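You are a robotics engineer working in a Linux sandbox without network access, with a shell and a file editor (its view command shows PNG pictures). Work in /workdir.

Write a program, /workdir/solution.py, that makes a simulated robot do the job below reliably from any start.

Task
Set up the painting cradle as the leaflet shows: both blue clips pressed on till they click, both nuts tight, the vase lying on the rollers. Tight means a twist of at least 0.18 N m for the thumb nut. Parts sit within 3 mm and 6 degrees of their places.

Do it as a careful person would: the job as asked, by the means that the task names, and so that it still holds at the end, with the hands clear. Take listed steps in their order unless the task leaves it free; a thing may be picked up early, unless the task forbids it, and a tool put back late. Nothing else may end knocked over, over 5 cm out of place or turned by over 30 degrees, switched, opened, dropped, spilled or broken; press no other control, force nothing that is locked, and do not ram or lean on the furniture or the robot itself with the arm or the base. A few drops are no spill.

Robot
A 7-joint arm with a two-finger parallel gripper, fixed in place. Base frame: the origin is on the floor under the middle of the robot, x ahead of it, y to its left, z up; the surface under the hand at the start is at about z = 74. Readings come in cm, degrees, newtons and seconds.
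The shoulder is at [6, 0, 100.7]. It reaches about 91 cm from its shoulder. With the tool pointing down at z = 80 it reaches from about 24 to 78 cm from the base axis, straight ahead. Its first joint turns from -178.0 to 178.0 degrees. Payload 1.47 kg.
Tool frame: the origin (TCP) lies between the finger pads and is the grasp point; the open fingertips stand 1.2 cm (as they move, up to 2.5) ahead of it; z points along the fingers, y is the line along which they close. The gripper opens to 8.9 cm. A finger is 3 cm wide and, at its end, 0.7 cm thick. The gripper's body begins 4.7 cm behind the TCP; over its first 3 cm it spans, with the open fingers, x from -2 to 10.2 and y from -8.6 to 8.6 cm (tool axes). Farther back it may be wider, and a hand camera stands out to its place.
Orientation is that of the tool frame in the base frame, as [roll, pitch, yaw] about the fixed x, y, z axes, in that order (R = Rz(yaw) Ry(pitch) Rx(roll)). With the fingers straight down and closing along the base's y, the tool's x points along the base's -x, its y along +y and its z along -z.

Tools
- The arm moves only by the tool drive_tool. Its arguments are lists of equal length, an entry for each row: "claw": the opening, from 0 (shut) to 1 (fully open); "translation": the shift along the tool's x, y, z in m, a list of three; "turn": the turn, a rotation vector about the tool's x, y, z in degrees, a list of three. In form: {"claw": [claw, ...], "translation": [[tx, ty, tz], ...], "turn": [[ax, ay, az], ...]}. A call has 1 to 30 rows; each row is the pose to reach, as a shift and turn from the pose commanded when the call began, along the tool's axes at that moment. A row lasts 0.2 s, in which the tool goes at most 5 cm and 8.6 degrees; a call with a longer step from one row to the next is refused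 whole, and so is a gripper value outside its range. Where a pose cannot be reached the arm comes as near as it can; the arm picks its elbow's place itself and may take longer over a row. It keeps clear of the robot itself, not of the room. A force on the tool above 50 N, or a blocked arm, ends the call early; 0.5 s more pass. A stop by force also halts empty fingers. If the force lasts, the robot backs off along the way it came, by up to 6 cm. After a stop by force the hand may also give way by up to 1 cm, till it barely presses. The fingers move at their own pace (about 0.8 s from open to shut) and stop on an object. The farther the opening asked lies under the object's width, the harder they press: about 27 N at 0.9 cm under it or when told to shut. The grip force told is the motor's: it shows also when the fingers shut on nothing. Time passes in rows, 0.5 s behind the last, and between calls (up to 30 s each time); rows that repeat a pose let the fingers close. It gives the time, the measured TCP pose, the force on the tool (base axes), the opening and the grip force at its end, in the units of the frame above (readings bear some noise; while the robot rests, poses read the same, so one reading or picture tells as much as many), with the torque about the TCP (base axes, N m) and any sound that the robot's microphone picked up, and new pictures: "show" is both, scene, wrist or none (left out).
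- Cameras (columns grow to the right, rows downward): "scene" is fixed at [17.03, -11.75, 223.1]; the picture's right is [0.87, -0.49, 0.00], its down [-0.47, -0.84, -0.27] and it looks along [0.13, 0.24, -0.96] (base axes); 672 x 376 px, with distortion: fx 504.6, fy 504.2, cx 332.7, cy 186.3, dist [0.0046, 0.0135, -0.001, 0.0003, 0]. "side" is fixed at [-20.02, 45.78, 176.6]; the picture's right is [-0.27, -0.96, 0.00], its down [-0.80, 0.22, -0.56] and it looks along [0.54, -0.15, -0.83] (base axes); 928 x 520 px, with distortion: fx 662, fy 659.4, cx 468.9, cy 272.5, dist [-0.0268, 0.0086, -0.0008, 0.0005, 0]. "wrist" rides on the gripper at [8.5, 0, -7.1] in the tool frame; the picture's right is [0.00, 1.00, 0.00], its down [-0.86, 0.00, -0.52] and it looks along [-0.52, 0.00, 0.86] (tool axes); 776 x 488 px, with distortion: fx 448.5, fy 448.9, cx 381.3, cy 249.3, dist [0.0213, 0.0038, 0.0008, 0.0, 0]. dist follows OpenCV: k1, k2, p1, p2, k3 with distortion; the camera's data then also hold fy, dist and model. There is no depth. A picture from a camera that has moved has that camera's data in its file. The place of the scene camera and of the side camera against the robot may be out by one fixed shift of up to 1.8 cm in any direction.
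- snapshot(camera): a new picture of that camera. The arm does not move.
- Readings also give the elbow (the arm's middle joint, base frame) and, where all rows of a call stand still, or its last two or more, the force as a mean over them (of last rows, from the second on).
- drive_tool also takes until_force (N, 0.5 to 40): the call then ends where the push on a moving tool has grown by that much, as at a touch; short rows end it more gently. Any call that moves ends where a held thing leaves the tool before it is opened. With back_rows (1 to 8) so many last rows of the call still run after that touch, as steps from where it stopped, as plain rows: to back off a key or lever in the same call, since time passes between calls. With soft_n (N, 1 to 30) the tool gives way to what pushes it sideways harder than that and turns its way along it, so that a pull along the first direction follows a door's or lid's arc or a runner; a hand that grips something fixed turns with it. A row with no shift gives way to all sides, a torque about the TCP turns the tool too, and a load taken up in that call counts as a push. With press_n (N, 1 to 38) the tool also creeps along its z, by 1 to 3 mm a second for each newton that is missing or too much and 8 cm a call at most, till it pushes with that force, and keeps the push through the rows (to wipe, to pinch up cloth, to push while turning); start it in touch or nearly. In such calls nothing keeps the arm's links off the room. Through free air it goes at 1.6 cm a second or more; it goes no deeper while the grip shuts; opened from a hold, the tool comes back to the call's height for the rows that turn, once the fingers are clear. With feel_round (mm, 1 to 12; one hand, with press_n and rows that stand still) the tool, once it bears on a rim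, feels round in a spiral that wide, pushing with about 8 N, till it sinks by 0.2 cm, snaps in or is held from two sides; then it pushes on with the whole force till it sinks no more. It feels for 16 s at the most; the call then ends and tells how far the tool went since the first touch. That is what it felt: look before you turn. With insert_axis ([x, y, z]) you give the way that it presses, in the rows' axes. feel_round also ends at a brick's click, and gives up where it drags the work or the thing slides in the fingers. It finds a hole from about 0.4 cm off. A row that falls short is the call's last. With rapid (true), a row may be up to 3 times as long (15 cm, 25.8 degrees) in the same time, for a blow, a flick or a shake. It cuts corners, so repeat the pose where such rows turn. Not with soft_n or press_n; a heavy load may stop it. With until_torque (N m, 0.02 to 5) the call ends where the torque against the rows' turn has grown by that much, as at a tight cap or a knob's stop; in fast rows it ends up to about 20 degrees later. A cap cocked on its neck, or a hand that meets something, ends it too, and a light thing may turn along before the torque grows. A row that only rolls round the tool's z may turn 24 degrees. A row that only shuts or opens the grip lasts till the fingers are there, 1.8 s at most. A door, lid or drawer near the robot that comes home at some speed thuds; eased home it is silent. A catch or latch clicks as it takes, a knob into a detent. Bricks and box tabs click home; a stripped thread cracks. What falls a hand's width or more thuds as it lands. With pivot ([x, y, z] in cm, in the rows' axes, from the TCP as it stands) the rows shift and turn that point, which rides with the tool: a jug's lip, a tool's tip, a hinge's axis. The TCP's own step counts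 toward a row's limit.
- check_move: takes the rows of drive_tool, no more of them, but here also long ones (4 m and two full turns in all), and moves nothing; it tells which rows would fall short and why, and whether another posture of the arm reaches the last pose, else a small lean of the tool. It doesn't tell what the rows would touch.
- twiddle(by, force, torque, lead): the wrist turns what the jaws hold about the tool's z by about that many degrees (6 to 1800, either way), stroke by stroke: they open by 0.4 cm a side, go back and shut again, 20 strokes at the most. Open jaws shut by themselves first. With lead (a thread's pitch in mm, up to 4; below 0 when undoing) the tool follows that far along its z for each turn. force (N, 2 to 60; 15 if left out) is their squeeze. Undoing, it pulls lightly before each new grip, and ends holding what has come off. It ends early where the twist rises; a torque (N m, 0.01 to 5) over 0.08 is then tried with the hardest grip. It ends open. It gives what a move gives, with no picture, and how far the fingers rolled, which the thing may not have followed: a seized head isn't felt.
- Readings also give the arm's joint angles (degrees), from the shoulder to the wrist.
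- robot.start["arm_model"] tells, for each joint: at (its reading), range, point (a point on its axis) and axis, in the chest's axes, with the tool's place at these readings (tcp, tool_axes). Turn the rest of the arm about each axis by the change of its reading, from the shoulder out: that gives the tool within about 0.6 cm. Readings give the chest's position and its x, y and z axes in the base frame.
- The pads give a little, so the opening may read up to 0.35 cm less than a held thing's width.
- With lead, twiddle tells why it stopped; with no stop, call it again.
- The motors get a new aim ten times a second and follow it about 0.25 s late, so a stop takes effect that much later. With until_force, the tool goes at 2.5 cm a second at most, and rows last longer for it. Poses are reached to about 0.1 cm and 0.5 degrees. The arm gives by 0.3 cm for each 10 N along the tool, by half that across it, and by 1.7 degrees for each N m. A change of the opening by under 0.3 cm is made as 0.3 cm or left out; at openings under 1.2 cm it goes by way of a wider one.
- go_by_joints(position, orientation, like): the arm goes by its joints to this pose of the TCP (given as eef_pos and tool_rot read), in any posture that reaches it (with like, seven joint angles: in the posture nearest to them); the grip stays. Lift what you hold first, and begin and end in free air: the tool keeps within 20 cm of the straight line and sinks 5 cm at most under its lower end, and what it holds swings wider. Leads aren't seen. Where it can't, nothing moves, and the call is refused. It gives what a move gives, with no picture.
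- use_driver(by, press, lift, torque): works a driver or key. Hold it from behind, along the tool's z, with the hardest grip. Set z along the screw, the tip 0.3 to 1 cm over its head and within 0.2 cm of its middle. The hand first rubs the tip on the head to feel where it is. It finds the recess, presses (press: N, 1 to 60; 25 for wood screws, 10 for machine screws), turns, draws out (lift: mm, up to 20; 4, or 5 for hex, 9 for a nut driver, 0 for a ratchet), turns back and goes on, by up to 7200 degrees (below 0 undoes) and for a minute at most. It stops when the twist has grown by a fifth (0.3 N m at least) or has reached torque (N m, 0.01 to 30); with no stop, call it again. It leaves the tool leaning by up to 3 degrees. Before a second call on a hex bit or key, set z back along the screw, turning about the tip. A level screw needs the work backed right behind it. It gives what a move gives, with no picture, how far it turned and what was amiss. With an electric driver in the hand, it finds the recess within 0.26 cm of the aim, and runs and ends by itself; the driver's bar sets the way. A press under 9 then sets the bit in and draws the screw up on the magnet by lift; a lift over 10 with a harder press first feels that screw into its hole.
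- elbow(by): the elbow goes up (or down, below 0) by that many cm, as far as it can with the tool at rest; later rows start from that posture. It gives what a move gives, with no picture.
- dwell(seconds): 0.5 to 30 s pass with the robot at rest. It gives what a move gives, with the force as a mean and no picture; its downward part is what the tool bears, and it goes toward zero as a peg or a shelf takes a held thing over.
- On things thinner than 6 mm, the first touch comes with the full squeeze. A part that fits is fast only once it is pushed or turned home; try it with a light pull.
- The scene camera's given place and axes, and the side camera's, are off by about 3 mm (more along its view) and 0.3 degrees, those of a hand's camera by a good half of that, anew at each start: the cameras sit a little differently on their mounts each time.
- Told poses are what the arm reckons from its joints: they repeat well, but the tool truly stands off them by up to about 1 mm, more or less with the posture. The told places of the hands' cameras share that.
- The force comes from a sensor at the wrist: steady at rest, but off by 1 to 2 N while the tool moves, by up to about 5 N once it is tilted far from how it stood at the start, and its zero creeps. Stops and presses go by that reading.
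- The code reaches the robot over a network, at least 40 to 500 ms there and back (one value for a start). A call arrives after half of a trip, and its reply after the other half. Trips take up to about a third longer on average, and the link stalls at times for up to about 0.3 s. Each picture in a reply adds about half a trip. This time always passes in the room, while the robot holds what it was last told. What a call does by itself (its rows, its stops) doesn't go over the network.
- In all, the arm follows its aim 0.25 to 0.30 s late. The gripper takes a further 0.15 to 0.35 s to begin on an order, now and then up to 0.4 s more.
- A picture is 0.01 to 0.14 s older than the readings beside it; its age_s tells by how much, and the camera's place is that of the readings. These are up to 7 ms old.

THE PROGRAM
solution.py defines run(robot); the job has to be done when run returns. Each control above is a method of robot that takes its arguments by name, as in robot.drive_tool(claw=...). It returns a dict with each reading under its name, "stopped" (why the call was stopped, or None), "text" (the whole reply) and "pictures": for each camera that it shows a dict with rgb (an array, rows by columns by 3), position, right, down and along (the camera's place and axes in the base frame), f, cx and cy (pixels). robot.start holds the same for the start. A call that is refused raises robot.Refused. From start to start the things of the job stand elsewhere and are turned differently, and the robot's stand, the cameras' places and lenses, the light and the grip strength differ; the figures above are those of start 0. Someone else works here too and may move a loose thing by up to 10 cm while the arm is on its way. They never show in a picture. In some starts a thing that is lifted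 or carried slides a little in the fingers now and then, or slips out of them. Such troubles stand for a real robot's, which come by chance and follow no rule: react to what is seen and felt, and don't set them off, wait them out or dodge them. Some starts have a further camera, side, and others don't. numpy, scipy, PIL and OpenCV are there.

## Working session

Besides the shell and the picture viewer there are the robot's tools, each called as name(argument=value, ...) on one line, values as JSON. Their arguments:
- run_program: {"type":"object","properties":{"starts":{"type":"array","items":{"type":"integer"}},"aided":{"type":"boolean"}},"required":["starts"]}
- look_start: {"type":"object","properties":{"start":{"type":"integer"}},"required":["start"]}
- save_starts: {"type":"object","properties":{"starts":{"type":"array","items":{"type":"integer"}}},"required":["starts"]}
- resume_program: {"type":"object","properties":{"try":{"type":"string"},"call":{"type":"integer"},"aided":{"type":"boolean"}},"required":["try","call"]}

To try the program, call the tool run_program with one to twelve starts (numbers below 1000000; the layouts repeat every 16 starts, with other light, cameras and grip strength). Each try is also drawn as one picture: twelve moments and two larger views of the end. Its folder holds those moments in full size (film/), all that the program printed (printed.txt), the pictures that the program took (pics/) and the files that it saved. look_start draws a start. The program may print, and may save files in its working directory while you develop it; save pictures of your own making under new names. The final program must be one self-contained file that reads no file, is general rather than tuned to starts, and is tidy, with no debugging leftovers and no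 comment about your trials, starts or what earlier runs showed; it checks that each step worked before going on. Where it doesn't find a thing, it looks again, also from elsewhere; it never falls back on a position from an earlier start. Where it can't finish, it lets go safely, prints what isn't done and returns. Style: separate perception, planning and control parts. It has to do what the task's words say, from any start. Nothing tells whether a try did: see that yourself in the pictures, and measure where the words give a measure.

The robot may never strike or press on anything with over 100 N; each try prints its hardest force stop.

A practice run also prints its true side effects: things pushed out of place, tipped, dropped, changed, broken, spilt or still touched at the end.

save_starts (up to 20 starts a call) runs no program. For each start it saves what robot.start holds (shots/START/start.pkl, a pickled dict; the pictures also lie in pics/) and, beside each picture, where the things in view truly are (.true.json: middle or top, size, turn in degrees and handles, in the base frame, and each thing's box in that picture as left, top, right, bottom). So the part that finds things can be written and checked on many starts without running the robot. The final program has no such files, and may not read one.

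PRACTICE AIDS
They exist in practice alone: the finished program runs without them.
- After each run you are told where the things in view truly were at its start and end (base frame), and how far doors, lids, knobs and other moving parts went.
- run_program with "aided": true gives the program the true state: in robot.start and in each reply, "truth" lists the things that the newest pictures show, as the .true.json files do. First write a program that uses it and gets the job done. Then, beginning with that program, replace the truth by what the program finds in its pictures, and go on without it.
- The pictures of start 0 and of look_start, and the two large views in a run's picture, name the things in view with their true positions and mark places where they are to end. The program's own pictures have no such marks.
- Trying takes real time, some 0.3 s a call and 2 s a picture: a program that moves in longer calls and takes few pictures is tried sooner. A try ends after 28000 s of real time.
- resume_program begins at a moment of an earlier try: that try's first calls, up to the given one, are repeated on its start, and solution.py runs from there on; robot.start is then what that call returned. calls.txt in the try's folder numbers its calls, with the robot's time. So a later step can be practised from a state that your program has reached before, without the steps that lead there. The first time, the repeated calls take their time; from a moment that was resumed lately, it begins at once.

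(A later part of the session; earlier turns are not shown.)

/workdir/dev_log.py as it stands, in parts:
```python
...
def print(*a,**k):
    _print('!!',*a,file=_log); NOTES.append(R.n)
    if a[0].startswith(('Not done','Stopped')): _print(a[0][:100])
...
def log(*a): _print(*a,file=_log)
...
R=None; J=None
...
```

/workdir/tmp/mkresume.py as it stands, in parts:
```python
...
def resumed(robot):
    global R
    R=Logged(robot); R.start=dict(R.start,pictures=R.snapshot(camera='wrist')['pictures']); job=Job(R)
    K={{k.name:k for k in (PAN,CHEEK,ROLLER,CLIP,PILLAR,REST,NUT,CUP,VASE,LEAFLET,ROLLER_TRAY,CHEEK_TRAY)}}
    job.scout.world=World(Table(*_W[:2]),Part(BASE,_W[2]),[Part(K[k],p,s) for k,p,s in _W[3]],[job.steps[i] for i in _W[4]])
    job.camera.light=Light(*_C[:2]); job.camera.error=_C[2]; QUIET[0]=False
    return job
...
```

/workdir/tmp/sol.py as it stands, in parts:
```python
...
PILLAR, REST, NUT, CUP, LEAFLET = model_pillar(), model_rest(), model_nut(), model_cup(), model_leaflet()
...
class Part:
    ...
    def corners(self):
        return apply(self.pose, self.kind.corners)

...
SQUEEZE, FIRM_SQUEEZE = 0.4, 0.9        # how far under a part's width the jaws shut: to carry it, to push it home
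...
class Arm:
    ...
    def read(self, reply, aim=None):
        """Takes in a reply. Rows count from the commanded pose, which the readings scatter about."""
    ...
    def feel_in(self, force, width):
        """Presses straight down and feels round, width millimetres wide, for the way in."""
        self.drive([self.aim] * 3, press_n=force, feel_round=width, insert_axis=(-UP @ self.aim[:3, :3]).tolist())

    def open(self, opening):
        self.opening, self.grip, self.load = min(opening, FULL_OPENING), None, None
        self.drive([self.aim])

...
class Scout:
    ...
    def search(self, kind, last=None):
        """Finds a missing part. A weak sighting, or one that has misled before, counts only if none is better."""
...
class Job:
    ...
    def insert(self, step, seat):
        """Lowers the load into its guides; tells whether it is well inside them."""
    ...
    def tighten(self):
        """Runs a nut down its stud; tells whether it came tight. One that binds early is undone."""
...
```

View /workdir/tmp/a.png

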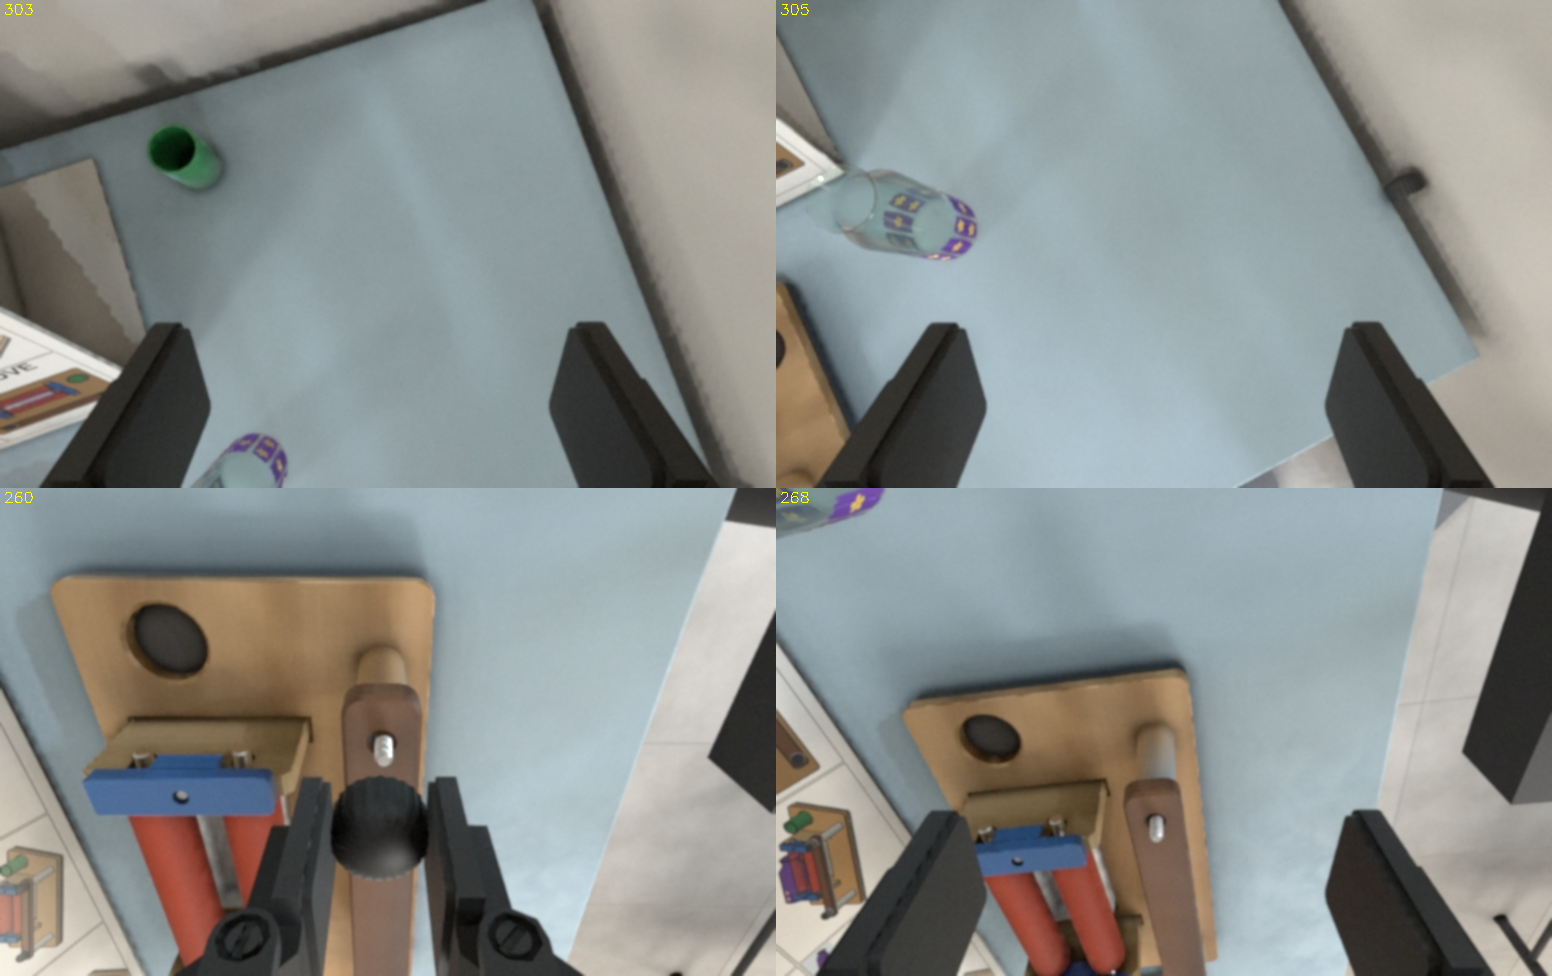

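```bash
cd /workdir; cat > tmp/nuts.py <<'E'
import glob,re
for f in sorted(glob.glob('/workdir/runs/*/log.txt')):
    L=open(f).read().split('\n')
    for i,l in enumerate(L):
        if l.startswith('> tighten'):
            back=L[max(0,i-9):i]
            ins=[x for x in back if 'insert SHORT' in x]
            inh=[x for x in back if 'INHAND thumb' in x]
            pr=[x for x in back if 'until_force' in x]
            fe=[x for x in back if 'feel' in x]
            tw=[]
            for x in L[i+1:i+8]:
                if 'twidd' in x:
                    m=re.search(r'p\[[^,]*,[^,]*,([^\]]*)\].*rolled: (\S+) \| strokes: (\d+)',x)
                    if m: tw.append(f'{m[1]}:{m[2]}/{m[3]}')
                if 'RESULT' in x: res=x.split()[-1]; break
            else: res='?'
            p=re.search(r'p\[([^\]]*)\].*F(\[[^\]]*\])',pr[-1]) if pr else None
            print(f.split('/')[-2], ins[-1].split('SHORT')[1][:22] if ins else '', inh[-1].split('off')[1][:26] if inh else '', p[1].split(',')[2] if p else '', p[2] if p else '', 'FEEL' if fe else '', ' '.join(tw), res)
E
python tmp/nuts.py | wc -l; python tmp/nuts.py | awk '$NF!="True"'; python tmp/nuts.py | tail -50
```

```text
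132
018_start0  [0.04 0.04 0.58] True [-0.04  0.06  0.03] tilt0  86.44 [-0.1,0.7,1.2]  86.13:1080.0/7 85.93:960.0/6 85.83:125.0/3 ?
018_start0  [ 0.12 -0.03  0.55] T [-0.13  0.08  0.09] tilt0  86.39 [2.5,0.4,0.3]  86.14:980.0/6 85.89:900.0/6 85.81:282.0/4 ?
019_start1  [ 0.05 -0.02  0.59] T [ 0.09 -0.04  0.08] tilt0  86.37 [0.5,0.4,0.5]  85.92:1080.0/7 85.72:950.0/6 85.65:133.0/3 ?
019_start1  [-0.09  0.03  0.57] T [ 0.07 -0.05  0.08] tilt0  86.35 [-1.9,1.0,1.5]  86.03:980.0/6 85.81:900.0/6 85.75:284.0/4 ?
019_start3  [0.12 0.16 0.62] True [0.11 0.03 0.09] tilt1  86.79 [1.4,2.6,-0.1]  86.48:1060.0/7 86.21:880.0/6 86.22:232.0/5 ?
019_start3  [0.14 0.14 0.6 ] True [-0.01  0.08  0.09] tilt0  86.74 [1.6,2.4,0.2]  86.34:1070.0/7 86.06:910.0/6 86.01:183.0/4 ?
019_start5  [-0.02  0.05  0.61] T [-0.09 -0.01  0.11] tilt0  86.45 [-0.2,0.6,-0.1]  86.12:1080.0/7 85.87:960.0/6 85.83:137.0/3 ?
019_start5  [0.04 0.1  0.58] True [-0.04  0.04  0.08] tilt0  86.44 [0.1,0.4,0.7]  86.3:990.0/7 86.13:900.0/6 86.03:282.0/4 ?
021_start1  [ 0.31 -1.06 -0.02] T [ 0.47 -0.02  0.02] tilt18 86.84 [0.7,0.2,0.5] FEEL 87.02:980.0/5 87.01:900.0/6 87.0:900.0/6 87.23:720.0/5 87.23:0.0/0 87.23:0.0/0 87.23:0.0/0 ?
021_start1  [ 0.96 -0.18  0.43] T [ 0.44 -0.01  0.09] tilt17 86.83 [0.6,0.2,-0.9] FEEL 86.51:440.0/3 86.52:0.0/0 86.52:0.0/0 86.52:0.0/0 86.52:0.0/0 86.52:0.0/0 86.52:0.0/0 ?
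028_start36  [-0.03 -0.01  0.62] T [-0.06 -0.03  0.18] tilt0  86.39 [0.3,0.3,0.5]  86.24:500.0/4 86.94:-580.0/4 False
028_start44  [0.07 0.05 0.62] True [-0.01 -0.09  0.1 ] tilt0  86.39 [0.3,0.6,0.4]  86.34:500.0/4 87.05:-620.0/4 False
029_start35  [0.   0.04 0.6 ] True [-0.02  0.03  0.06] tilt0  86.82 [0.4,0.7,-0.6]  86.68:500.0/4 87.4:-670.0/4 False
043_start402  [-0.07  0.04  0.74] T [ 0.02 -0.07  0.1 ] tilt0  86.54 [-2.5,-0.5,-0.8]  86.51:50.0/1 False
036_start215  [-0.14  0.09  0.73] T [-0.12 -0.02  0.03] tilt0  86.42 [-1.6,2.3,-0.7]  86.17:1080.0/7 85.8:950.0/6 85.72:363.0/5 True
036_start215  [-0.05 -0.02  0.58] T [-0.09  0.1   0.02] tilt0  86.33 [0.3,1.2,0.8]  86.01:980.0/6 85.7:900.0/6 85.57:284.0/4 True
039_start312  [ 0.12 -0.    0.58] T [0.13 0.11 0.02] tilt0  86.35 [0.3,0.0,0.3]  86.1:1080.0/7 85.89:940.0/6 85.83:154.0/3 True
039_start312  [0.01 0.08 0.59] True [ 0.07 -0.07  0.11] tilt0  86.36 [0.3,0.4,0.2]  86.12:970.0/6 85.88:900.0/6 85.75:284.0/4 True
041_start316  [ 0.02 -0.04  0.61] T [-0.03  0.02  0.16] tilt0  86.41 [0.3,-1.2,0.6]  86.25:1080.0/7 85.93:950.0/6 85.86:133.0/3 True
041_start316  [0.   0.07 0.47] True [ 0.19 -0.02 -0.01] tilt0  86.33 [1.6,-0.3,0.3]  86.15:980.0/6 85.78:900.0/6 85.7:284.0/4 True
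041_start317  [-0.12  0.01  0.57] T [-0.08  0.07  0.15] tilt0  86.49 [-0.6,0.7,1.0]  86.14:1080.0/7 85.92:940.0/6 85.87:134.0/3 True
041_start317  [ 0.05 -0.13  0.61] T [-0.1   0.16  0.16] tilt0  86.48 [-0.4,-0.1,1.0]  86.22:970.0/6 85.91:900.0/6 85.81:284.0/4 True
041_start318  [-0.04  0.02  0.6 ] T [0.01 0.04 0.12] tilt0  86.38 [-0.2,0.5,0.4]  85.96:1080.0/7 85.71:950.0/6 85.64:133.0/3 True
041_start318  [-0.05 -0.03  0.59] T [0.   0.01 0.1 ] tilt0  86.37 [-0.2,1.2,0.6]  86.09:980.0/6 85.84:900.0/6 85.82:289.0/4 True
041_start319  [-0.01 -0.04  0.6 ] T [-0.03  0.12 -0.  ] tilt0  86.65 [0.1,-0.3,0.6]  86.37:1080.0/7 86.2:950.0/6 86.22:132.0/3 True
041_start319  [0.04 0.01 0.58] True [-0.01  0.02  0.08] tilt0  86.35 [0.3,0.2,0.8]  86.17:980.0/6 85.95:900.0/6 85.9:283.0/4 True
041_start322  [-0.09  0.09  0.48] T [ 0.01  0.11 -0.13] tilt0  86.2 [-0.4,2.6,0.5]  85.99:1080.0/7 85.69:920.0/6 85.67:131.0/3 True
041_start322  [-0.1  -0.    0.59] T [-0.07 -0.03 -0.06] tilt0  86.33 [-3.2,-0.2,2.3]  85.99:950.0/6 85.77:900.0/6 85.72:308.0/4 True
041_start326  [0.09 0.   0.63] True [-0.03 -0.13  0.14] tilt0  86.8 [0.9,0.2,0.5]  86.5:1060.0/7 86.3:880.0/6 86.26:231.0/4 True
041_start326  [0.07 0.13 0.59] True [-0.11 -0.09  0.1 ] tilt0  86.74 [0.6,0.3,1.2]  86.55:1060.0/7 86.27:900.0/6 86.28:206.0/4 True
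041_start328  [-0.04 -0.1   0.6 ] T [0.01 0.1  0.14] tilt0  86.39 [0.2,-0.4,0.4]  86.09:1080.0/7 85.82:940.0/6 85.8:139.0/3 True
041_start328  [0.05 0.   0.63] True [ 0.02 -0.03  0.09] tilt0  86.41 [0.0,-0.4,1.0]  86.16:970.0/6 85.86:900.0/6 85.74:284.0/4 True
041_start334  [0.08 0.07 0.6 ] True [-0.04 -0.06  0.07] tilt0  86.31 [1.4,2.6,1.1]  85.99:1080.0/7 85.71:950.0/6 85.66:132.0/3 True
041_start334  [-0.07  0.03  0.63] T [ 0.09 -0.1   0.07] tilt0  86.37 [0.0,0.0,1.0]  86.12:980.0/6 85.84:900.0/6 85.75:283.0/4 True
042_start405  [-0.05  0.03  0.59] T [-0.07 -0.06  0.13] tilt0  86.42 [0.5,0.8,0.3]  86.15:1080.0/7 85.86:960.0/6 85.82:132.0/3 True
042_start405  [-0.03 -0.07  0.58] T [-0.01 -0.1   0.08] tilt0  86.34 [-0.1,0.4,1.0]  86.22:990.0/7 86.0:900.0/6 85.88:283.0/4 True
042_start409  [-0.12  0.06  0.59] T [-0.1  -0.08  0.1 ] tilt0  86.5 [-2.3,-0.5,1.5]  86.29:1080.0/7 86.03:970.0/6 86.01:134.0/3 True
042_start409  [-0.04 -0.08  0.54] T [-0.12  0.04  0.17] tilt0  86.33 [1.2,-0.2,0.7]  86.16:1000.0/7 85.93:900.0/6 85.85:259.0/4 True
042_start411  [ 0.12 -0.16  0.55] T [ 0.07 -0.01  0.06] tilt0  86.58 [0.1,-0.2,-0.5] FEEL 86.05:1080.0/7 85.7:950.0/6 85.71:133.0/3 True
042_start411  [0.08 0.02 0.61] True [ 0.14 -0.03  0.04] tilt0  86.34 [-0.1,0.4,0.0]  86.05:980.0/6 85.73:900.0/6 85.65:283.0/4 True
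043_start400  [0.02 0.12 0.65] True [-0.04 -0.07 -0.03] tilt0  86.34 [0.6,-0.1,0.6]  85.94:1080.0/7 85.75:960.0/6 85.7:126.0/3 True
043_start400  [-0.06 -0.01  0.57] T [ 0.05  0.   -0.01] tilt0  86.22 [0.5,0.3,0.1]  85.9:980.0/6 85.68:900.0/6 85.54:282.0/4 True
043_start401  [0.11 0.02 0.59] True [0.05 0.07 0.01] tilt0  86.29 [-0.4,0.3,0.4]  85.98:1080.0/7 85.62:950.0/6 85.56:132.0/3 True
043_start401  [-0.09  0.02  0.6 ] T [ 0.09 -0.08 -0.04] tilt1  86.26 [-1.3,-0.1,0.2]  85.93:980.0/6 85.76:900.0/6 85.6:283.0/4 True
043_start402  [-0.06 -0.02  0.6 ] T [0.01 0.1  0.18] tilt0  86.46 [-0.5,0.1,0.5]  86.2:1080.0/7 85.97:920.0/6 85.91:133.0/3 True
043_start402  [-0.07  0.04  0.74] T [ 0.02 -0.07  0.1 ] tilt0  86.54 [-2.5,-0.5,-0.8]  86.51:50.0/1 False
043_start403  [ 0.04 -0.01  0.6 ] T [-0.09 -0.05  0.1 ] tilt0  86.79 [-0.9,-0.8,0.5]  86.51:1030.0/7 86.27:900.0/6 86.25:257.0/4 True
043_start403  [0.02 0.04 0.21] True [-0.01 -0.09 -0.33] tilt0  86.42 [-0.6,0.2,0.7]  86.27:1060.0/7 85.99:900.0/6 85.94:205.0/4 True
043_start404  [-0.15  0.06  0.44] T [-0.03  0.09  0.16] tilt0  86.71 [-1.3,-0.5,0.6] FEEL 86.03:1080.0/7 85.67:1000.0/7 85.67:109.0/3 True
043_start404  [-0.01 -0.06  0.63] T [0.04 0.13 0.12] tilt0  86.46 [0.2,-0.2,0.4]  86.15:1030.0/7 85.9:900.0/6 85.84:233.0/4 True
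043_start406  [ 0.02 -0.    0.61] T [0.06 0.02 0.04] tilt0  86.78 [-1.0,-0.6,-0.1]  86.44:1060.0/7 86.16:880.0/6 86.02:231.0/4 True
043_start406  [0.04 0.03 0.6 ] True [ 0.03 -0.    0.05] tilt0  86.78 [-1.2,-0.6,-0.3]  86.49:1060.0/7 86.14:900.0/6 86.01:205.0/4 True
043_start407  [-0.04 -0.09  0.58] T [0.05 0.08 0.1 ] tilt0  86.36 [-1.2,-2.3,1.9]  86.13:1080.0/7 85.85:950.0/6 85.85:133.0/3 True
043_start407  [-0.01 -0.01  0.58] T [0.03 0.02 0.04] tilt0  86.33 [1.1,-0.2,0.5]  86.07:980.0/6 85.87:900.0/6 85.79:284.0/4 True
043_start408  [ 0.03 -0.06  0.57] T [0.04 0.13 0.11] tilt0  86.46 [0.2,0.2,0.1]  86.22:1080.0/7 85.87:940.0/6 85.79:133.0/3 True
043_start408  [0.01 0.04 0.52] True [0.06 0.03 0.18] tilt0  86.4 [0.6,0.5,-1.9]  86.12:970.0/6 85.78:900.0/6 85.71:284.0/4 True
043_start410  [-0.02 -0.11  0.5 ] T [ 0.07 -0.07 -0.05] tilt0  86.73 [-0.1,-0.7,0.4]  86.54:1070.0/7 86.45:880.0/6 86.42:206.0/5 True
043_start410  [ 0.02 -0.13  0.57] T [ 0.01 -0.05  0.04] tilt0  86.72 [0.1,-1.1,0.5]  86.47:1060.0/7 86.33:900.0/6 86.26:205.0/4 True
043_start412  [0.09 0.02 0.58] True [ 0.02 -0.11  0.05] tilt0  86.44 [0.9,0.7,1.0]  86.15:1080.0/7 85.91:950.0/6 85.85:133.0/3 True
043_start412  [-0.02  0.01  0.64] T [-0.08 -0.08  0.1 ] tilt0  86.46 [1.4,0.9,0.2]  86.13:980.0/6 86.01:900.0/6 85.94:284.0/4 True
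043_start413  [0.13 0.04 0.59] True [-0.11 -0.04  0.03] tilt0  86.35 [0.7,0.2,0.5]  86.13:1080.0/7 85.9:940.0/6 85.83:131.0/3 True
043_start413  [ 0.02 -0.03  0.64] T [ 0.   -0.08  0.07] tilt0  86.37 [-0.1,0.0,1.0]  86.05:970.0/6 85.89:900.0/6 85.79:308.0/4 True
043_start414  [0.13 0.01 0.59] True [-0.    0.04  0.15] tilt0  86.34 [0.7,0.1,1.0]  86.01:1080.0/7 85.75:950.0/6 85.72:132.0/3 True
043_start414  [0.07 0.03 0.6 ] True [0.16 0.01 0.1 ] tilt0  86.36 [0.5,0.1,-0.3]  86.12:980.0/6 85.88:900.0/6 85.78:282.0/4 True
```

```bash
cd /workdir; cat src/60_control.py; grep -n "NUT" src/20_models.py src/50_planning.py
```

```text
# ======================================================================
# Control: the arm and its camera
# ======================================================================

SQUEEZE, FIRM_SQUEEZE = 0.4, 0.9        # how far under a part's width the jaws shut: to carry it, to push it home
PLAIN_POSTURE = (0, 0, 96, 0, 82, 0)    # the second to the seventh joint


class Slipped(Trouble):
    """The held part has left the fingers."""


class OutOfReach(Trouble):
    """The joints did not get the tool to a pose."""


class Arm:
    """Moves the tool through poses in the base frame and keeps the newest readings."""

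    def __init__(self, robot):
        self.robot, self.opening = robot, FULL_OPENING
        self.grip = None        # the width of what the fingers hold
        self.load = None        # the part that they took, in the tool's frame
        self.snaps = 0          # how many have been heard
        self.read(robot.start)

    def call(self, control, **arguments):
        try:
            reply = getattr(self.robot, control)(**arguments)
        except self.robot.Refused as refusal:
            raise Trouble(f"the robot refused: {refusal}") from refusal
        self.snaps += any(line.startswith("heard") and "snap" in line for line in reply["text"].splitlines())
        return reply

    def read(self, reply, aim=None):
        """Takes in a reply. Rows count from the commanded pose, which the readings scatter about."""
        roll, pitch, yaw = reply["tool_rot"]
        self.pose = frame(*reply["eef_pos"], yaw, pitch, roll)
        self.width, self.grip_force, self.stopped = reply["gripper_width"], reply["gripper_force"], reply["stopped"]
        self.joints, self.elbow = reply["joint angles"], np.array(reply["elbow"])
        on_aim = aim is not None and not self.stopped and self.is_at(aim, 0.2)
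        self.aim = aim @ nudge(0.3 * difference(aim, self.pose)) if on_aim else self.pose

    def is_at(self, pose, tolerance):
        miss = difference(self.pose, pose)
        return norm(miss[:3]) < tolerance and norm(miss[3:]) < 4 * tolerance

    def has(self, width):
        """Whether the fingers press on something about this wide."""
        return self.grip_force > 2 and abs(self.width - width) < 0.5

    def drive(self, poses, **options):
        rows = np.array([difference(self.aim, pose) for pose in poses])
        reply = self.call("drive_tool", claw=[float(np.clip(self.opening / FULL_OPENING, 0, 1))] * len(rows),
                          translation=(rows[:, :3] / 100).tolist(), turn=rows[:, 3:].tolist(), **options)
        self.read(reply, None if "press_n" in options else poses[-1])
        if self.grip and (not self.has(self.grip) or "left the tool" in (self.stopped or "")):
            self.grip = None
            raise Slipped("the part has left the fingers")

    def follow(self, poses):
        """Goes through free air. If something stops it, it goes back a little the way it came."""
        way = [self.aim, *poses]
        for chunk in np.array_split(np.array(poses + poses[-1:]), len(poses) // 26 + 1):
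            self.drive(chunk)
            if not self.stopped and not self.is_at(chunk[-1], 0.25):
                self.drive(straight(self.aim, chunk[-1])[:30])
            if self.stopped or not self.is_at(chunk[-1], 1.0):
                trouble = Trouble(self.stopped) if self.stopped else OutOfReach("the arm did not get there")
                here = np.argmin([norm(difference(self.pose, pose)) for pose in way])
                self.drive(straight(self.aim, way[max(here - 3, 0)], 2.0)[:30])
                raise trouble

    def move(self, pose, step=3.0):
        self.follow(straight(self.aim, pose, step))

    def go(self, pose, world):
        """Goes to a pose. An empty hand that winds the arm up on the way unwinds it and goes again."""
        if not self.wound_up():
            try:
                self.travel(pose, world)
                if not self.wound_up():
                    return
            except OutOfReach:
                if self.load:
                    raise
        self.unwind(world)
        self.travel(pose, world)

    def wound_up(self):
        """Whether the shoulder's joints have turned against each other, or the wrist is bent the wrong way."""
        return not self.load and (abs(self.joints[2]) > 95 or self.joints[5] < -20 and not posture(self.pose)[3])

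    def unwind(self, world):
        """Takes the plainest posture. The hand may swing wide, so that is done high over the table's middle."""
        pose = aloft(world.table.pose, world)
        try:
            self.travel(pose, world)
        except OutOfReach:
            if gap(self.pose, pose) > 15 or self.pose[2, 3] < pose[2, 3] - 6:
                raise
        turn = Rotation.from_matrix(pose[:3, :3]).as_euler("xyz", degrees=True)
        like = [float(polar(pose)[0]), *PLAIN_POSTURE]
        self.read(self.call("go_by_joints", position=pose[:3, 3].tolist(), orientation=turn.tolist(), like=like))

    def travel(self, pose, world):
        """Goes to a pose by a way that keeps clear of all that is known, and keeps the elbow up."""
        opening = self.grip or max(self.width, self.opening)
        try:
            route = plan_route(self.aim, pose, opening, world, self.load, self.joints[6])
        except Trouble:
            if self.aim[2, 3] > world.table.z + 28:
                raise
            self.probe(shifted(self.aim, z=6), 8)
            route = plan_route(self.aim, pose, opening, world, self.load, self.joints[6])
        self.follow(route)
        self.raise_elbow()

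    def raise_elbow(self):
        if self.elbow[2] < posture(self.pose)[2][2] - 4:
            self.read(self.call("elbow", by=30), self.aim)

    def probe(self, pose, force, step=0.3):
        """Goes towards a pose till it meets a force; tells whether it did."""
        step = max(step, norm(pose[:3, 3] - self.aim[:3, 3]) / 28)
        self.drive(straight(self.aim, pose, step), until_force=force)
        return bool(self.stopped)

    def feel_in(self, force, width):
        """Presses straight down and feels round, width millimetres wide, for the way in."""
        self.drive([self.aim] * 3, press_n=force, feel_round=width, insert_axis=(-UP @ self.aim[:3, :3]).tolist())

    def open(self, opening):
        self.opening, self.grip, self.load = min(opening, FULL_OPENING), None, None
        self.drive([self.aim])

    def close_on(self, width):
        self.open(width - SQUEEZE)
        if self.grip_force < 8:
            self.open(width - SQUEEZE - 0.3)
        if not self.has(width):
            raise Trouble("the fingers did not close on the part")
        self.grip = width

    def twiddle(self, by, **options):
        """Turns what is between the fingers; tells how far they rolled."""
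        reply = self.call("twiddle", by=by, **options)
        self.read(reply)
        self.opening, self.grip, self.load = self.width, None, None
        return abs(reply["fingers rolled"])


class Camera:
    """The hand's camera, with what has been learnt of its light and its mount."""

    def __init__(self, arm):
        self.arm, self.light, self.error = arm, Light(), np.zeros(6)
        self.mount = inv(arm.pose) @ View(arm.robot.start["pictures"]["wrist"], self.light).told

    def looks_down_on(self, point):
        """From low down, tops glare and a fit is too uncertain."""
        return unit((self.arm.pose @ self.mount)[:3, 3] - point)[2] > 0.45

    def picture(self):
        return self.arm.call("snapshot", camera="wrist")["pictures"]["wrist"]

    def view(self, picture=None):
        blind = finger_solids(round(self.arm.width, 1)).grown(0.15).at(self.arm.pose)
        return View(picture or self.picture(), self.light, self.error, blind)


src/20_models.py:172:PILLAR, REST, NUT, CUP, LEAFLET = model_pillar(), model_rest(), model_nut(), model_cup(), model_leaflet()
src/20_models.py:178:         (VASE, 1), (NUT, 2), (PILLAR, 2)]
src/20_models.py:251:            + [Step(NUT, frame(s * STUD_X, STUD_Y, rest + 1.2), 1.0, 2.0) for s in sides]
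src/50_planning.py:223:    falls = (0, 0.6, 1.3) if kind in (NUT, CLIP) else (0,)
```

```bash
cd /workdir; cat tmp/mkresume.py; cat dev_x.py; cat dev_log.py; grep -n -B3 -A3 "feel" runs/043_start404/log.txt runs/042_start411/log.txt | grep -A6 -B3 "press_n': 9" | cut -c1-330; sed -n 258,264p runs/043_start402/calls.txt | cut -c1-200
```

```text
import sys,pickle,base64,numpy as np
run,n=sys.argv[1],int(sys.argv[2])
m=[x for x in pickle.load(open(f'/workdir/runs/{run}/meta.pkl','rb')) if x['world'] and x['n']<=n][-1]
cam=pickle.load(open(f'/workdir/runs/{run}/cam.pkl','rb'))
open('/workdir/dev_resume.py','w').write(f'''
import base64
_W,_C=pickle.loads(base64.b64decode({base64.b64encode(pickle.dumps((m['world'],cam)))!r}))
def resumed(robot):
    global R
    R=Logged(robot); R.start=dict(R.start,pictures=R.snapshot(camera='wrist')['pictures']); job=Job(R)
    K={{k.name:k for k in (PAN,CHEEK,ROLLER,CLIP,PILLAR,REST,NUT,CUP,VASE,LEAFLET,ROLLER_TRAY,CHEEK_TRAY)}}
    job.scout.world=World(Table(*_W[:2]),Part(BASE,_W[2]),[Part(K[k],p,s) for k,p,s in _W[3]],[job.steps[i] for i in _W[4]])
    job.camera.light=Light(*_C[:2]); job.camera.error=_C[2]; QUIET[0]=False
    return job
''')
def run(robot):
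    job=resumed(robot); job.steps=job.steps[:7]; TRIES=6
    job.world.lose(job.world.of(CLIP)[0])
    try: job.assemble()
    except Exception: log(traceback.format_exc())
TRIES=6


# ---- development only ----
import pickle, time as _time, traceback
np.set_printoptions(precision=2,suppress=True,linewidth=200)
_log=open('log.txt','w',buffering=1); _print=print
def print(*a,**k):
    _print('!!',*a,file=_log); NOTES.append(R.n)
    if a[0].startswith(('Not done','Stopped')): _print(a[0][:100])
NOTES=[]
def log(*a): _print(*a,file=_log)
TRUE={'vase':'half painted vase'}
class Logged:
    def __init__(s, robot):
        s._r=robot; s.start=robot.start; s.Refused=robot.Refused; s.n=0; s.meta=[]; s.last=robot.start; s.truth=robot.start.get('truth') or []; s.label=''; s.seen=[]
    def __getattr__(s,name):
        f=getattr(s._r,name)
        def call(**kw):
            s.n+=1
            try: r=f(**kw)
            except Exception as e:
                log(f'  #{s.n} {name} REFUSED {e}'); raise
            if 'eef_pos' in r:
                s.last=r
                keys=('time_s','eef_pos','tool_rot','contact_force','ft_torque','gripper_width','gripper_force','joint angles','elbow','chest')
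                extra=' | '.join(l for l in r['text'].split('\n') if l and not l.startswith(keys+('joints allow','mean force')))
                o={k:(np.round(v,2).tolist() if not isinstance(v,str) else v) for k,v in kw.items() if k not in('claw','translation','turn','like','position','orientation')}
                log(f"  #{s.n} {name[:5]} {len(kw.get('claw',[]))} {o or ''} t{r['time_s']:.0f} p{r['eef_pos']} r{r['tool_rot']} F{r['contact_force']} w{r['gripper_width']} g{r['gripper_force']} J{[round(j) for j in r['joint angles']]} {extra}".replace(', ',','))
            elif name!='snapshot': log(f'  #{s.n} {name}',{k:v for k,v in r.items() if k not in('pictures','truth')})
            if r.get('pictures'):
                s.truth=r.get('truth') or []
                held=J.arm.load if J else None; mine=None
                if held and s.truth:
                    est=Part(held.kind,J.arm.pose@held.pose); ts=[t for t in s.truth if t['name']==TRUE.get(held.kind.name,held.kind.name)]
                    if ts:
                        mine=min(ts,key=lambda t:norm(est.middle-t['centre'])); e=(mine['centre']-est.middle)@J.arm.pose[:3,:3]
                        log(f"    @{s.n} INHAND {held.kind.name} off{e} tilt{mine['tilt']} {'SLID' if norm(e)>.25 else ''}")
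                for t in s.truth:
                    if t is not mine and not any(n==t['name'] and norm(np.subtract(c,t['centre']))<.6 for n,c in s.seen):
                        if QUIET[0] is False or sum(n==t['name'] for n,c in s.seen)>=(2 if t['name'].split()[-1] in('cheek','roller','clip','pillar','nut') else 1):
                            b=apply(inv(J.world.base.pose),t['centre']) if J and J.world and J.world.base else np.full(3,99.)
                            if abs(b[0])>15 or abs(b[1])>8.5: log(f"    @{s.n} NEWPLACE {t['name']} {t['centre']} yaw{t['yaw']} tilt{t['tilt']}")
                        s.seen.append((t['name'],t['centre']))
                s.meta.append(dict(n=s.n,label=s.label,pos=s.last['eef_pos'],rot=s.last['tool_rot'],width=s.last['gripper_width'],truth=r.get('truth'),held=held and (held.kind.name,held.pose),
                    world=J and J.world and J.world.base and (J.world.table.pose,J.world.table.half,J.world.base.pose,[(p.kind.name,p.pose,p.score) for p in J.world.things],[J.steps.index(x) for x in J.world.done])))
                pickle.dump(s.meta,open('meta.pkl','wb'))
            return r
        return call
R=None; J=None
def versus(part):
    ts=[t for t in R.truth if t['name']==TRUE.get(part.kind.name,part.kind.name)]
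    if not ts: return ''
    t=min(ts,key=lambda t:norm(part.middle-t['centre'])); yaw=wrap(2*(heading(part.pose[:3,0])-t['yaw']+90*(part.kind in(CHEEK,CLIP))))/2
    return f"err{part.middle-t['centre']} {yaw*(part.kind.axis!=2):.1f} tilt{t['tilt']}"
_refit=refit; QUIET=[True]
def refit(part,views,blockers,*a,**k):
    r=_refit(part,views,blockers,*a,**k)
    if not QUIET[0]:
        d=np.r_[r.middle-part.middle,Rotation.from_matrix(r.pose[:3,:3]@part.pose[:3,:3].T).as_rotvec(degrees=True)]
        log(f'    @{R.n} {traceback.extract_stack()[-2].name} {part.kind.name} s{r.score:.2f} n{r.shown} d{d} {versus(r)}')
    return r
_find=find
def find(kind,*a,**k):
    q=QUIET[0]; QUIET[0]=True; r=_find(kind,*a,**k); QUIET[0]=q
    log(f'    @{R.n} find {kind.name}',[(p.middle.round(1).tolist(),round(float(p.score),2)) for p in r]); return r
def _wrap(cls,name):
    f=getattr(cls,name)
    def g(s,*a,**k):
        if name not in('empty_hand','insert'): log(f'> {name} @{R.n}',*[x.kind.name if hasattr(x,'kind') else x.name if isinstance(x,Kind) else f'{x.part.kind.name} cost{x.cost:.1f} lean{lean(x.source@x.grasp):.0f}/{lean(x.goal@x.grasp):.0f} open{x.opening:.1f}/{x.release:.1f}' if isinstance(x,Transfer) else x.round(1) if isinstance(x,np.ndarray) and x.ndim==1 else '' for x in a])
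        if name=='take': QUIET[0]=False; pickle.dump((s.camera.light.cast,s.camera.light.level,s.camera.error,s.camera.mount),open('cam.pkl','wb'))
        try: r=f(s,*a,**k)
        except Trouble as e: log(f'! {name} @{R.n} {type(e).__name__}: {e}'); raise
        if name=='insert': log(f'    @{R.n} {name} SHORT {(s.arm.pose-a[-1])[:3,3]} {r}')
        if name in('press','tighten'): log(f'    @{R.n} {name} RESULT {r}')
        return r
    setattr(cls,name,g)
for _n in ('take','shove','pull','put','set_down','tow','empty_hand','insert','tighten','press'): _wrap(Job,_n)
for _n in ('survey','search','look_for','inspect','find_base'): _wrap(Scout,_n)
_init=Job.__init__
def _i(s,r):
    global J; _init(s,r); J=s
Job.__init__=_i
def _quiet(f,show):
    def g(*a,**k):
        q=QUIET[0]; QUIET[0]=True; t=_time.process_time(); r=f(*a,**k); QUIET[0]=q; log(f'    @{R.n} {f.__name__} {_time.process_time()-t:.0f}s',show(r,*a)); return r
    return g
def _tilt(p): return np.degrees(np.arccos(np.clip(p.pose[2,2],-1,1)))
find_fallen=_quiet(find_fallen,lambda r,*a: r and f'FOUND {r.kind.name} {r.middle} mytilt{_tilt(r):.0f} s{r.score:.2f} {"confirmed" if r.confirmed else ""} {versus(r)}')
review=_quiet(review,lambda r,w,v:[p.kind.name for p in w.lost])
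_plan_step=plan_step
def plan_step(*a):
    t=_time.process_time(); r=_plan_step(*a); t=_time.process_time()-t
    if t>8: log(f'    @{R.n} plan_step took {t:.0f}s')
    return r
_run=run
def run(robot):
    global R; R=Logged(robot); t=_time.process_time()
    try: _run(R)
    except Exception: log(traceback.format_exc()); _print(traceback.format_exc().splitlines()[-1][-100:])
    _print('notes',sorted(set(NOTES))[:20]); log('cpu',_time.process_time()-t)
runs/043_start404/log.txt-275-    @236 sight_base cradle base s0.84 n232 d[-0.02  0.05 -0.   -0.    0.   -0.06] err[0.02 0.2  0.19] 0.2 tilt0
runs/043_start404/log.txt-276-  #237 drive 2  t510 p[40.95,8.18,89.39] r[-180.0,0.1,90.0] F[-0.7,0.0,-0.6] w2.52 g17.1 J[19,-16,-6,146,-2,50,-75] 
runs/043_start404/log.txt-277-  #238 drive 14 {'until_force': 8} t512 p[40.95,8.16,86.71] r[179.9,0.1,90.0] F[-1.3,-0.5,0.6] w2.52 g16.4 J[19,-13,-6,148,-2,44,-75] stopped in row 12: the force on the tool changed by as much as was asked; the commanded pose now lies on the row's line,as far along as the tool got
runs/043_start404/log.txt:278:  #239 drive 3 {'press_n': 9,'feel_round': 3,'insert_axis': [0.0,-0.0,1.0]} t523 p[40.8,8.24,86.31] r[179.3,0.4,89.9] F[0.3,-0.4,0.1] w2.52 g16.5 J[19,-13,-6,149,-3,43,-74] the tool went since the first touch: [-0.1,0.1,-0.11] | stopped in row 3: it sank and bears again,or is held from two sides; th
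runs/043_start404/log.txt-279-    @239 insert SHORT [-0.15  0.06  0.44] True
runs/043_start404/log.txt-280-> tighten @239
runs/043_start404/log.txt-281-  #240 twidd 0 {'by': 1080,'lead': 1.0,'torque': 0.3} t586 p[40.84,8.11,86.03] r[-179.7,-1.1,-90.5] F[-0.1,0.0,-0.5] w3.84 g0.1 J[-4,-12,18,149,4,43,101] fingers rolled: 1080.0 | strokes: 7
--
runs/042_start411/log.txt-273-    @234 sight_base cradle base s0.78 n238 d[-0.   -0.07  0.    0.    0.   -0.  ] err[-0.09 -0.04  0.09] -0.2 tilt0
runs/042_start411/log.txt-274-  #235 drive 2  t591 p[30.07,41.7,89.36] r[179.7,-0.1,135.1] F[-0.1,0.8,-0.6] w2.55 g16.4 J[41,7,20,121,-3,52,-73] 
runs/042_start411/log.txt-275-  #236 drive 15 {'until_force': 8} t594 p[30.18,41.64,86.58] r[179.7,-0.1,135.0] F[0.1,-0.2,-0.5] w2.52 g16.7 J[41,10,20,123,-5,47,-72] stopped in row 12: the force on the tool changed by as much as was asked; the commanded pose now lies on the row's line,as far along as the tool got
runs/042_start411/log.txt:276:  #237 drive 3 {'press_n': 9,'feel_round': 3,'insert_axis': [-0.0,-0.01,1.0]} t603 p[30.18,41.55,86.3] r[179.0,-0.6,135.6] F[0.1,0.5,-0.1] w2.52 g15.5 J[40,10,20,124,-4,46,-73] the tool went since the first touch: [0.01,-0.11,0.01] | stopped in row 3: it sank and bears again,or is held from two side
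runs/042_start411/log.txt-277-    @237 insert SHORT [ 0.12 -0.16  0.55] True
runs/042_start411/log.txt-278-> tighten @237
runs/042_start411/log.txt-279-  #238 twidd 0 {'by': 1080,'lead': 1.0,'torque': 0.3} t668 p[30.2,41.54,86.05] r[-178.7,0.3,-44.9] F[-0.1,0.0,-0.4] w3.84 g0.1 J[44,10,16,125,-4,45,108] fingers rolled: 1080.0 | strokes: 7
258 720.8 s drive_tool
259 724.9 s drive_tool
260 725.0 s snapshot
261 726.1 s drive_tool
262 729.1 s drive_tool
263 748.5 s twiddle
264 749.9 s drive_tool
```

```bash
cd /workdir; python tmp/mkresume.py 043_start402 262; cat > dev_x.py <<'E'
def run(robot):
    job=resumed(robot); arm=job.arm
    arm.opening=2.6-SQUEEZE; arm.grip=2.6
    try:
        arm.feel_in(9,3)
        R.snapshot(camera='wrist')
        job.tighten()
        R.snapshot(camera='wrist')
    except Exception: log(traceback.format_exc())
E
./build.sh dev_log.py dev_resume.py dev_x.py; python - <<'E'
import sys; sys.path.insert(0,'/workdir/tmp')
from sol import *
print(NUT.corners.min(0),NUT.corners.max(0))
E
grep -n -A12 "def model_nut" src/20_models.py
```

```text
[-1.27 -1.27  0.  ] [1.27 1.27 1.8 ]
136:def model_nut():
137-    profile = [(1.27, 0), (1.27, 1.36), (0.65, 1.8)]
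138-    return Kind("thumb nut", "black", lathe(profile), [drum(profile)], [Hold((0, 0, 0.9), 2.54)], 2,
139-                stances=(AS_LAID_OUT, ON_END))
140-
141-
142-def model_cup():
143-    profile = [(1.8, 0), (1.8, 4.8)]
144-    edges = lathe(profile) + lathe([(1.62, 0.5), (1.62, 4.8)], hollow=True)
145-    holds = [Hold((0, 0, 3.9), 3.6), Hold((0, 0, 1.5), 3.6, 2.0)]
146-    return Kind("brush cup", "green", edges, [drum(profile)], holds, 2, circle(1.64, 4.8), (AS_LAID_OUT, ON_END))
147-
148-
```

resume_program(try="043_start402", call=262, aided=true)

```text
start 402: the program ran to its end; ended at 904 s after 7 calls; force stops 0; side effects: none; picture: runs/044_start402/film.png
truly, at the start (base frame, cm): cradle base middle [47.0, 22.0, 79.0], turned -90.0 degrees; drip pan middle [45.4, -27.3, 74.9], turned 86.0 degrees; slotted cheek middle [59.5, 56.2, 78.0], turned -78.0 degrees; rubber roller middle [30.9, 42.1, 75.4], turned -67.0 degrees; rest pillar middle [37.1, -2.7, 76.9], turned -25.0 degrees; slotted cheek middle [60.7, 50.4, 78.0], turned -78.0 degrees; rubber roller middle [46.9, 50.3, 76.2], turned -76.0 degrees; rest pillar middle [47.6, 0.1, 76.9], turned -100.0 degrees; hand rest middle [30.4, 16.5, 74.6], turned -81.0 degrees; brush cup middle [77.2, -7.6, 76.4], turned -166.0 degrees; half painted vase middle [53.5, -5.3, 80.0], turned -86.0 degrees; keeper clip middle [50.0, 64.0, 74.9], turned 95.0 degrees; thumb nut middle [51.6, -13.5, 74.9], turned -114.0 degrees; keeper clip middle [54.4, 70.9, 74.9], turned 133.0 degrees; thumb nut middle [43.6, -7.7, 74.9], turned -162.0 degrees; leaflet middle [70.3, 21.0, 87.3], turned -89.0 degrees
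truly, at the end (base frame, cm): cradle base middle [47.0, 22.0, 79.0], turned -90.0 degrees; drip pan middle [49.2, 22.0, 75.9], turned 90.0 degrees; slotted cheek middle [49.3, 14.5, 78.2], turned 90.0 degrees; rubber roller middle [51.4, 22.1, 79.6], turned -90.0 degrees; rest pillar middle [40.9, 11.0, 78.9], turned -66.0 degrees; slotted cheek middle [49.2, 29.5, 78.2], turned -90.0 degrees; rubber roller middle [47.1, 22.0, 79.6], turned -90.0 degrees; rest pillar middle [40.7, 32.9, 78.9], turned -55.0 degrees; hand rest middle [40.9, 21.9, 82.4], turned -90.0 degrees; brush cup middle [77.2, -7.6, 76.4], turned -166.0 degrees; half painted vase middle [53.5, -5.3, 80.0], turned -86.0 degrees; keeper clip middle [49.2, 29.5, 80.7], turned -90.0 degrees; thumb nut middle [40.8, 33.0, 83.9], turned -63.0 degrees; keeper clip middle [49.3, 14.5, 80.7], turned 90.0 degrees; thumb nut middle [40.8, 11.0, 83.9], turned 98.0 degrees; leaflet middle [70.3, 21.0, 87.3], turned -89.0 degrees
```

```bash
cd /workdir; cut -c1-420 runs/044_start402/log.txt
```

```text
  #2 drive 3 {'press_n': 9,'feel_round': 3,'insert_axis': [-0.0,-0.0,1.0]} t741 p[40.81,11.26,85.96] r[-179.4,-0.5,-90.2] F[-0.3,-0.7,0.1] w2.51 g16.1 J[14,-10,4,148,0,42,108] the tool went since the first touch: [-0.12,0.24,-0.65] | stopped in row 3: it sank and bears again,or is held from two sides; the commanded pose is now the measured one
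> tighten @3
  #4 twidd 0 {'by': 1080,'lead': 1.0,'torque': 0.3} t803 p[40.82,10.99,85.67] r[-179.7,-0.7,-140.7] F[-0.4,-0.4,0.3] w3.83 g0.0 J[-3,-10,21,147,5,43,155] fingers rolled: 950.0 | strokes: 6
  #5 twidd 0 {'by': 1080,'lead': 1.0,'torque': 0.3} t867 p[40.84,10.97,85.55] r[179.7,-1.1,-141.0] F[-0.6,-0.3,-0.1] w3.83 g0.1 J[-5,-10,22,147,5,44,154] fingers rolled: 900.0 | strokes: 6
  #6 twidd 0 {'by': 1080,'lead': 1.0,'torque': 0.3} t904 p[40.87,10.92,85.55] r[179.4,-0.2,-66.0] F[-0.6,-0.2,0.0] w3.83 g0.0 J[2,-10,16,147,3,43,81] fingers rolled: 309.0 | strokes: 4 | stopped: the twist at the wrist rose to the torque asked for
    @6 tighten RESULT True
```

resume_program(try="043_start402", call=245, aided=true)

```text
start 402: the program ran to its end; ended at 711 s after 7 calls; force stops 0; side effects: none; picture: runs/045_start402/film.png
truly, at the start (base frame, cm): cradle base middle [47.0, 22.0, 79.0], turned -90.0 degrees; drip pan middle [45.4, -27.3, 74.9], turned 86.0 degrees; slotted cheek middle [59.5, 56.2, 78.0], turned -78.0 degrees; rubber roller middle [30.9, 42.1, 75.4], turned -67.0 degrees; rest pillar middle [37.1, -2.7, 76.9], turned -25.0 degrees; slotted cheek middle [60.7, 50.4, 78.0], turned -78.0 degrees; rubber roller middle [46.9, 50.3, 76.2], turned -76.0 degrees; rest pillar middle [47.6, 0.1, 76.9], turned -100.0 degrees; hand rest middle [30.4, 16.5, 74.6], turned -81.0 degrees; brush cup middle [77.2, -7.6, 76.4], turned -166.0 degrees; half painted vase middle [53.5, -5.3, 80.0], turned -86.0 degrees; keeper clip middle [50.0, 64.0, 74.9], turned 95.0 degrees; thumb nut middle [51.6, -13.5, 74.9], turned -114.0 degrees; keeper clip middle [54.4, 70.9, 74.9], turned 133.0 degrees; thumb nut middle [43.6, -7.7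, 74.9], turned -162.0 degrees; leaflet middle [70.3, 21.0, 87.3], turned -89.0 degrees
truly, at the end (base frame, cm): cradle base middle [47.0, 22.0, 79.0], turned -90.0 degrees; drip pan middle [49.2, 22.0, 75.9], turned 90.0 degrees; slotted cheek middle [49.3, 14.5, 78.2], turned 90.0 degrees; rubber roller middle [51.4, 22.1, 79.6], turned -89.0 degrees; rest pillar middle [40.9, 11.0, 78.9], turned -66.0 degrees; slotted cheek middle [49.2, 29.5, 78.2], turned -90.0 degrees; rubber roller middle [47.1, 22.0, 79.6], turned -90.0 degrees; rest pillar middle [40.7, 32.9, 78.9], turned -56.0 degrees; hand rest middle [40.9, 21.9, 82.4], turned -90.0 degrees; brush cup middle [77.2, -7.6, 76.4], turned -166.0 degrees; half painted vase middle [53.5, -5.3, 80.0], turned -86.0 degrees; keeper clip middle [49.2, 29.5, 80.7], turned -90.0 degrees; thumb nut middle [40.8, 33.0, 83.9], turned -65.0 degrees; keeper clip middle [49.3, 14.5, 80.7], turned 90.0 degrees; thumb nut middle [43.6, -7.7, 74.9], turned -162.0 degrees; roller holder middle [44.2, 49.6, 74.7], turned -76.0 degrees
```

```bash
cd /workdir; cut -c1-420 runs/045_start402/log.txt; grep -n "#26[0-3] " runs/043_start402/log.txt | cut -c1-300
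```

```text
  #2 drive 3 {'press_n': 9,'feel_round': 3,'insert_axis': [-0.0,0.0,1.0]} t559 p[40.78,32.99,86.25] r[179.2,-1.2,89.7] F[-0.2,-0.1,0.0] w2.51 g17.1 J[62,9,-19,125,5,45,-50] the tool went since the first touch: [-0.03,-0.03,-0.21] | stopped in row 3: it sank and bears again,or is held from two sides; the commanded pose is now the measured one
> tighten @3
  #4 twidd 0 {'by': 1080,'lead': 1.0,'torque': 0.3} t623 p[40.75,32.89,86.02] r[-178.4,1.2,-90.8] F[-0.5,-0.4,-0.1] w3.83 g0.0 J[43,9,1,126,0,44,135] fingers rolled: 1080.0 | strokes: 7
  #5 twidd 0 {'by': 1080,'lead': 1.0,'torque': 0.3} t686 p[40.76,32.92,85.75] r[-178.8,1.5,-111.3] F[-0.3,-0.4,0.1] w3.83 g0.1 J[38,9,6,126,-2,43,156] fingers rolled: 920.0 | strokes: 6
  #6 twidd 0 {'by': 1080,'lead': 1.0,'torque': 0.3} t711 p[40.67,33.08,85.71] r[-178.8,-0.4,-49.6] F[-0.4,-0.4,0.1] w3.83 g0.0 J[32,10,12,125,-4,44,96] fingers rolled: 133.0 | strokes: 3 | stopped: the twist at the wrist rose to the torque asked for
    @6 tighten RESULT True
309:  #261 drive 2  t726 p[40.95,11.0,89.38] r[180.0,-0.2,-89.7] F[-0.5,-0.3,0.0] w2.57 g16.2 J[14,-14,3,145,1,50,107] 
310:  #262 drive 14 {'until_force': 8} t729 p[40.88,11.0,86.54] r[179.9,-0.2,-89.7] F[-2.5,-0.5,-0.8] w2.57 g16.3 J[14,-11,4,147,1,44,107] stopped in row 12: the force on the tool changed by as much as was asked; the commanded pose now lies on the row's line,as far along as the tool got
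313:  #263 twidd 0 {'by': 1080,'lead': 1.0,'torque': 0.3} t748 p[40.9,11.05,86.51] r[179.6,-0.2,40.1] F[-0.5,-0.3,0.2] w0.0 g22.4 J[24,-11,-7,147,-2,44,-21] fingers rolled: 50.0 | strokes: 1 | stopped: the grip shut on nothing
```

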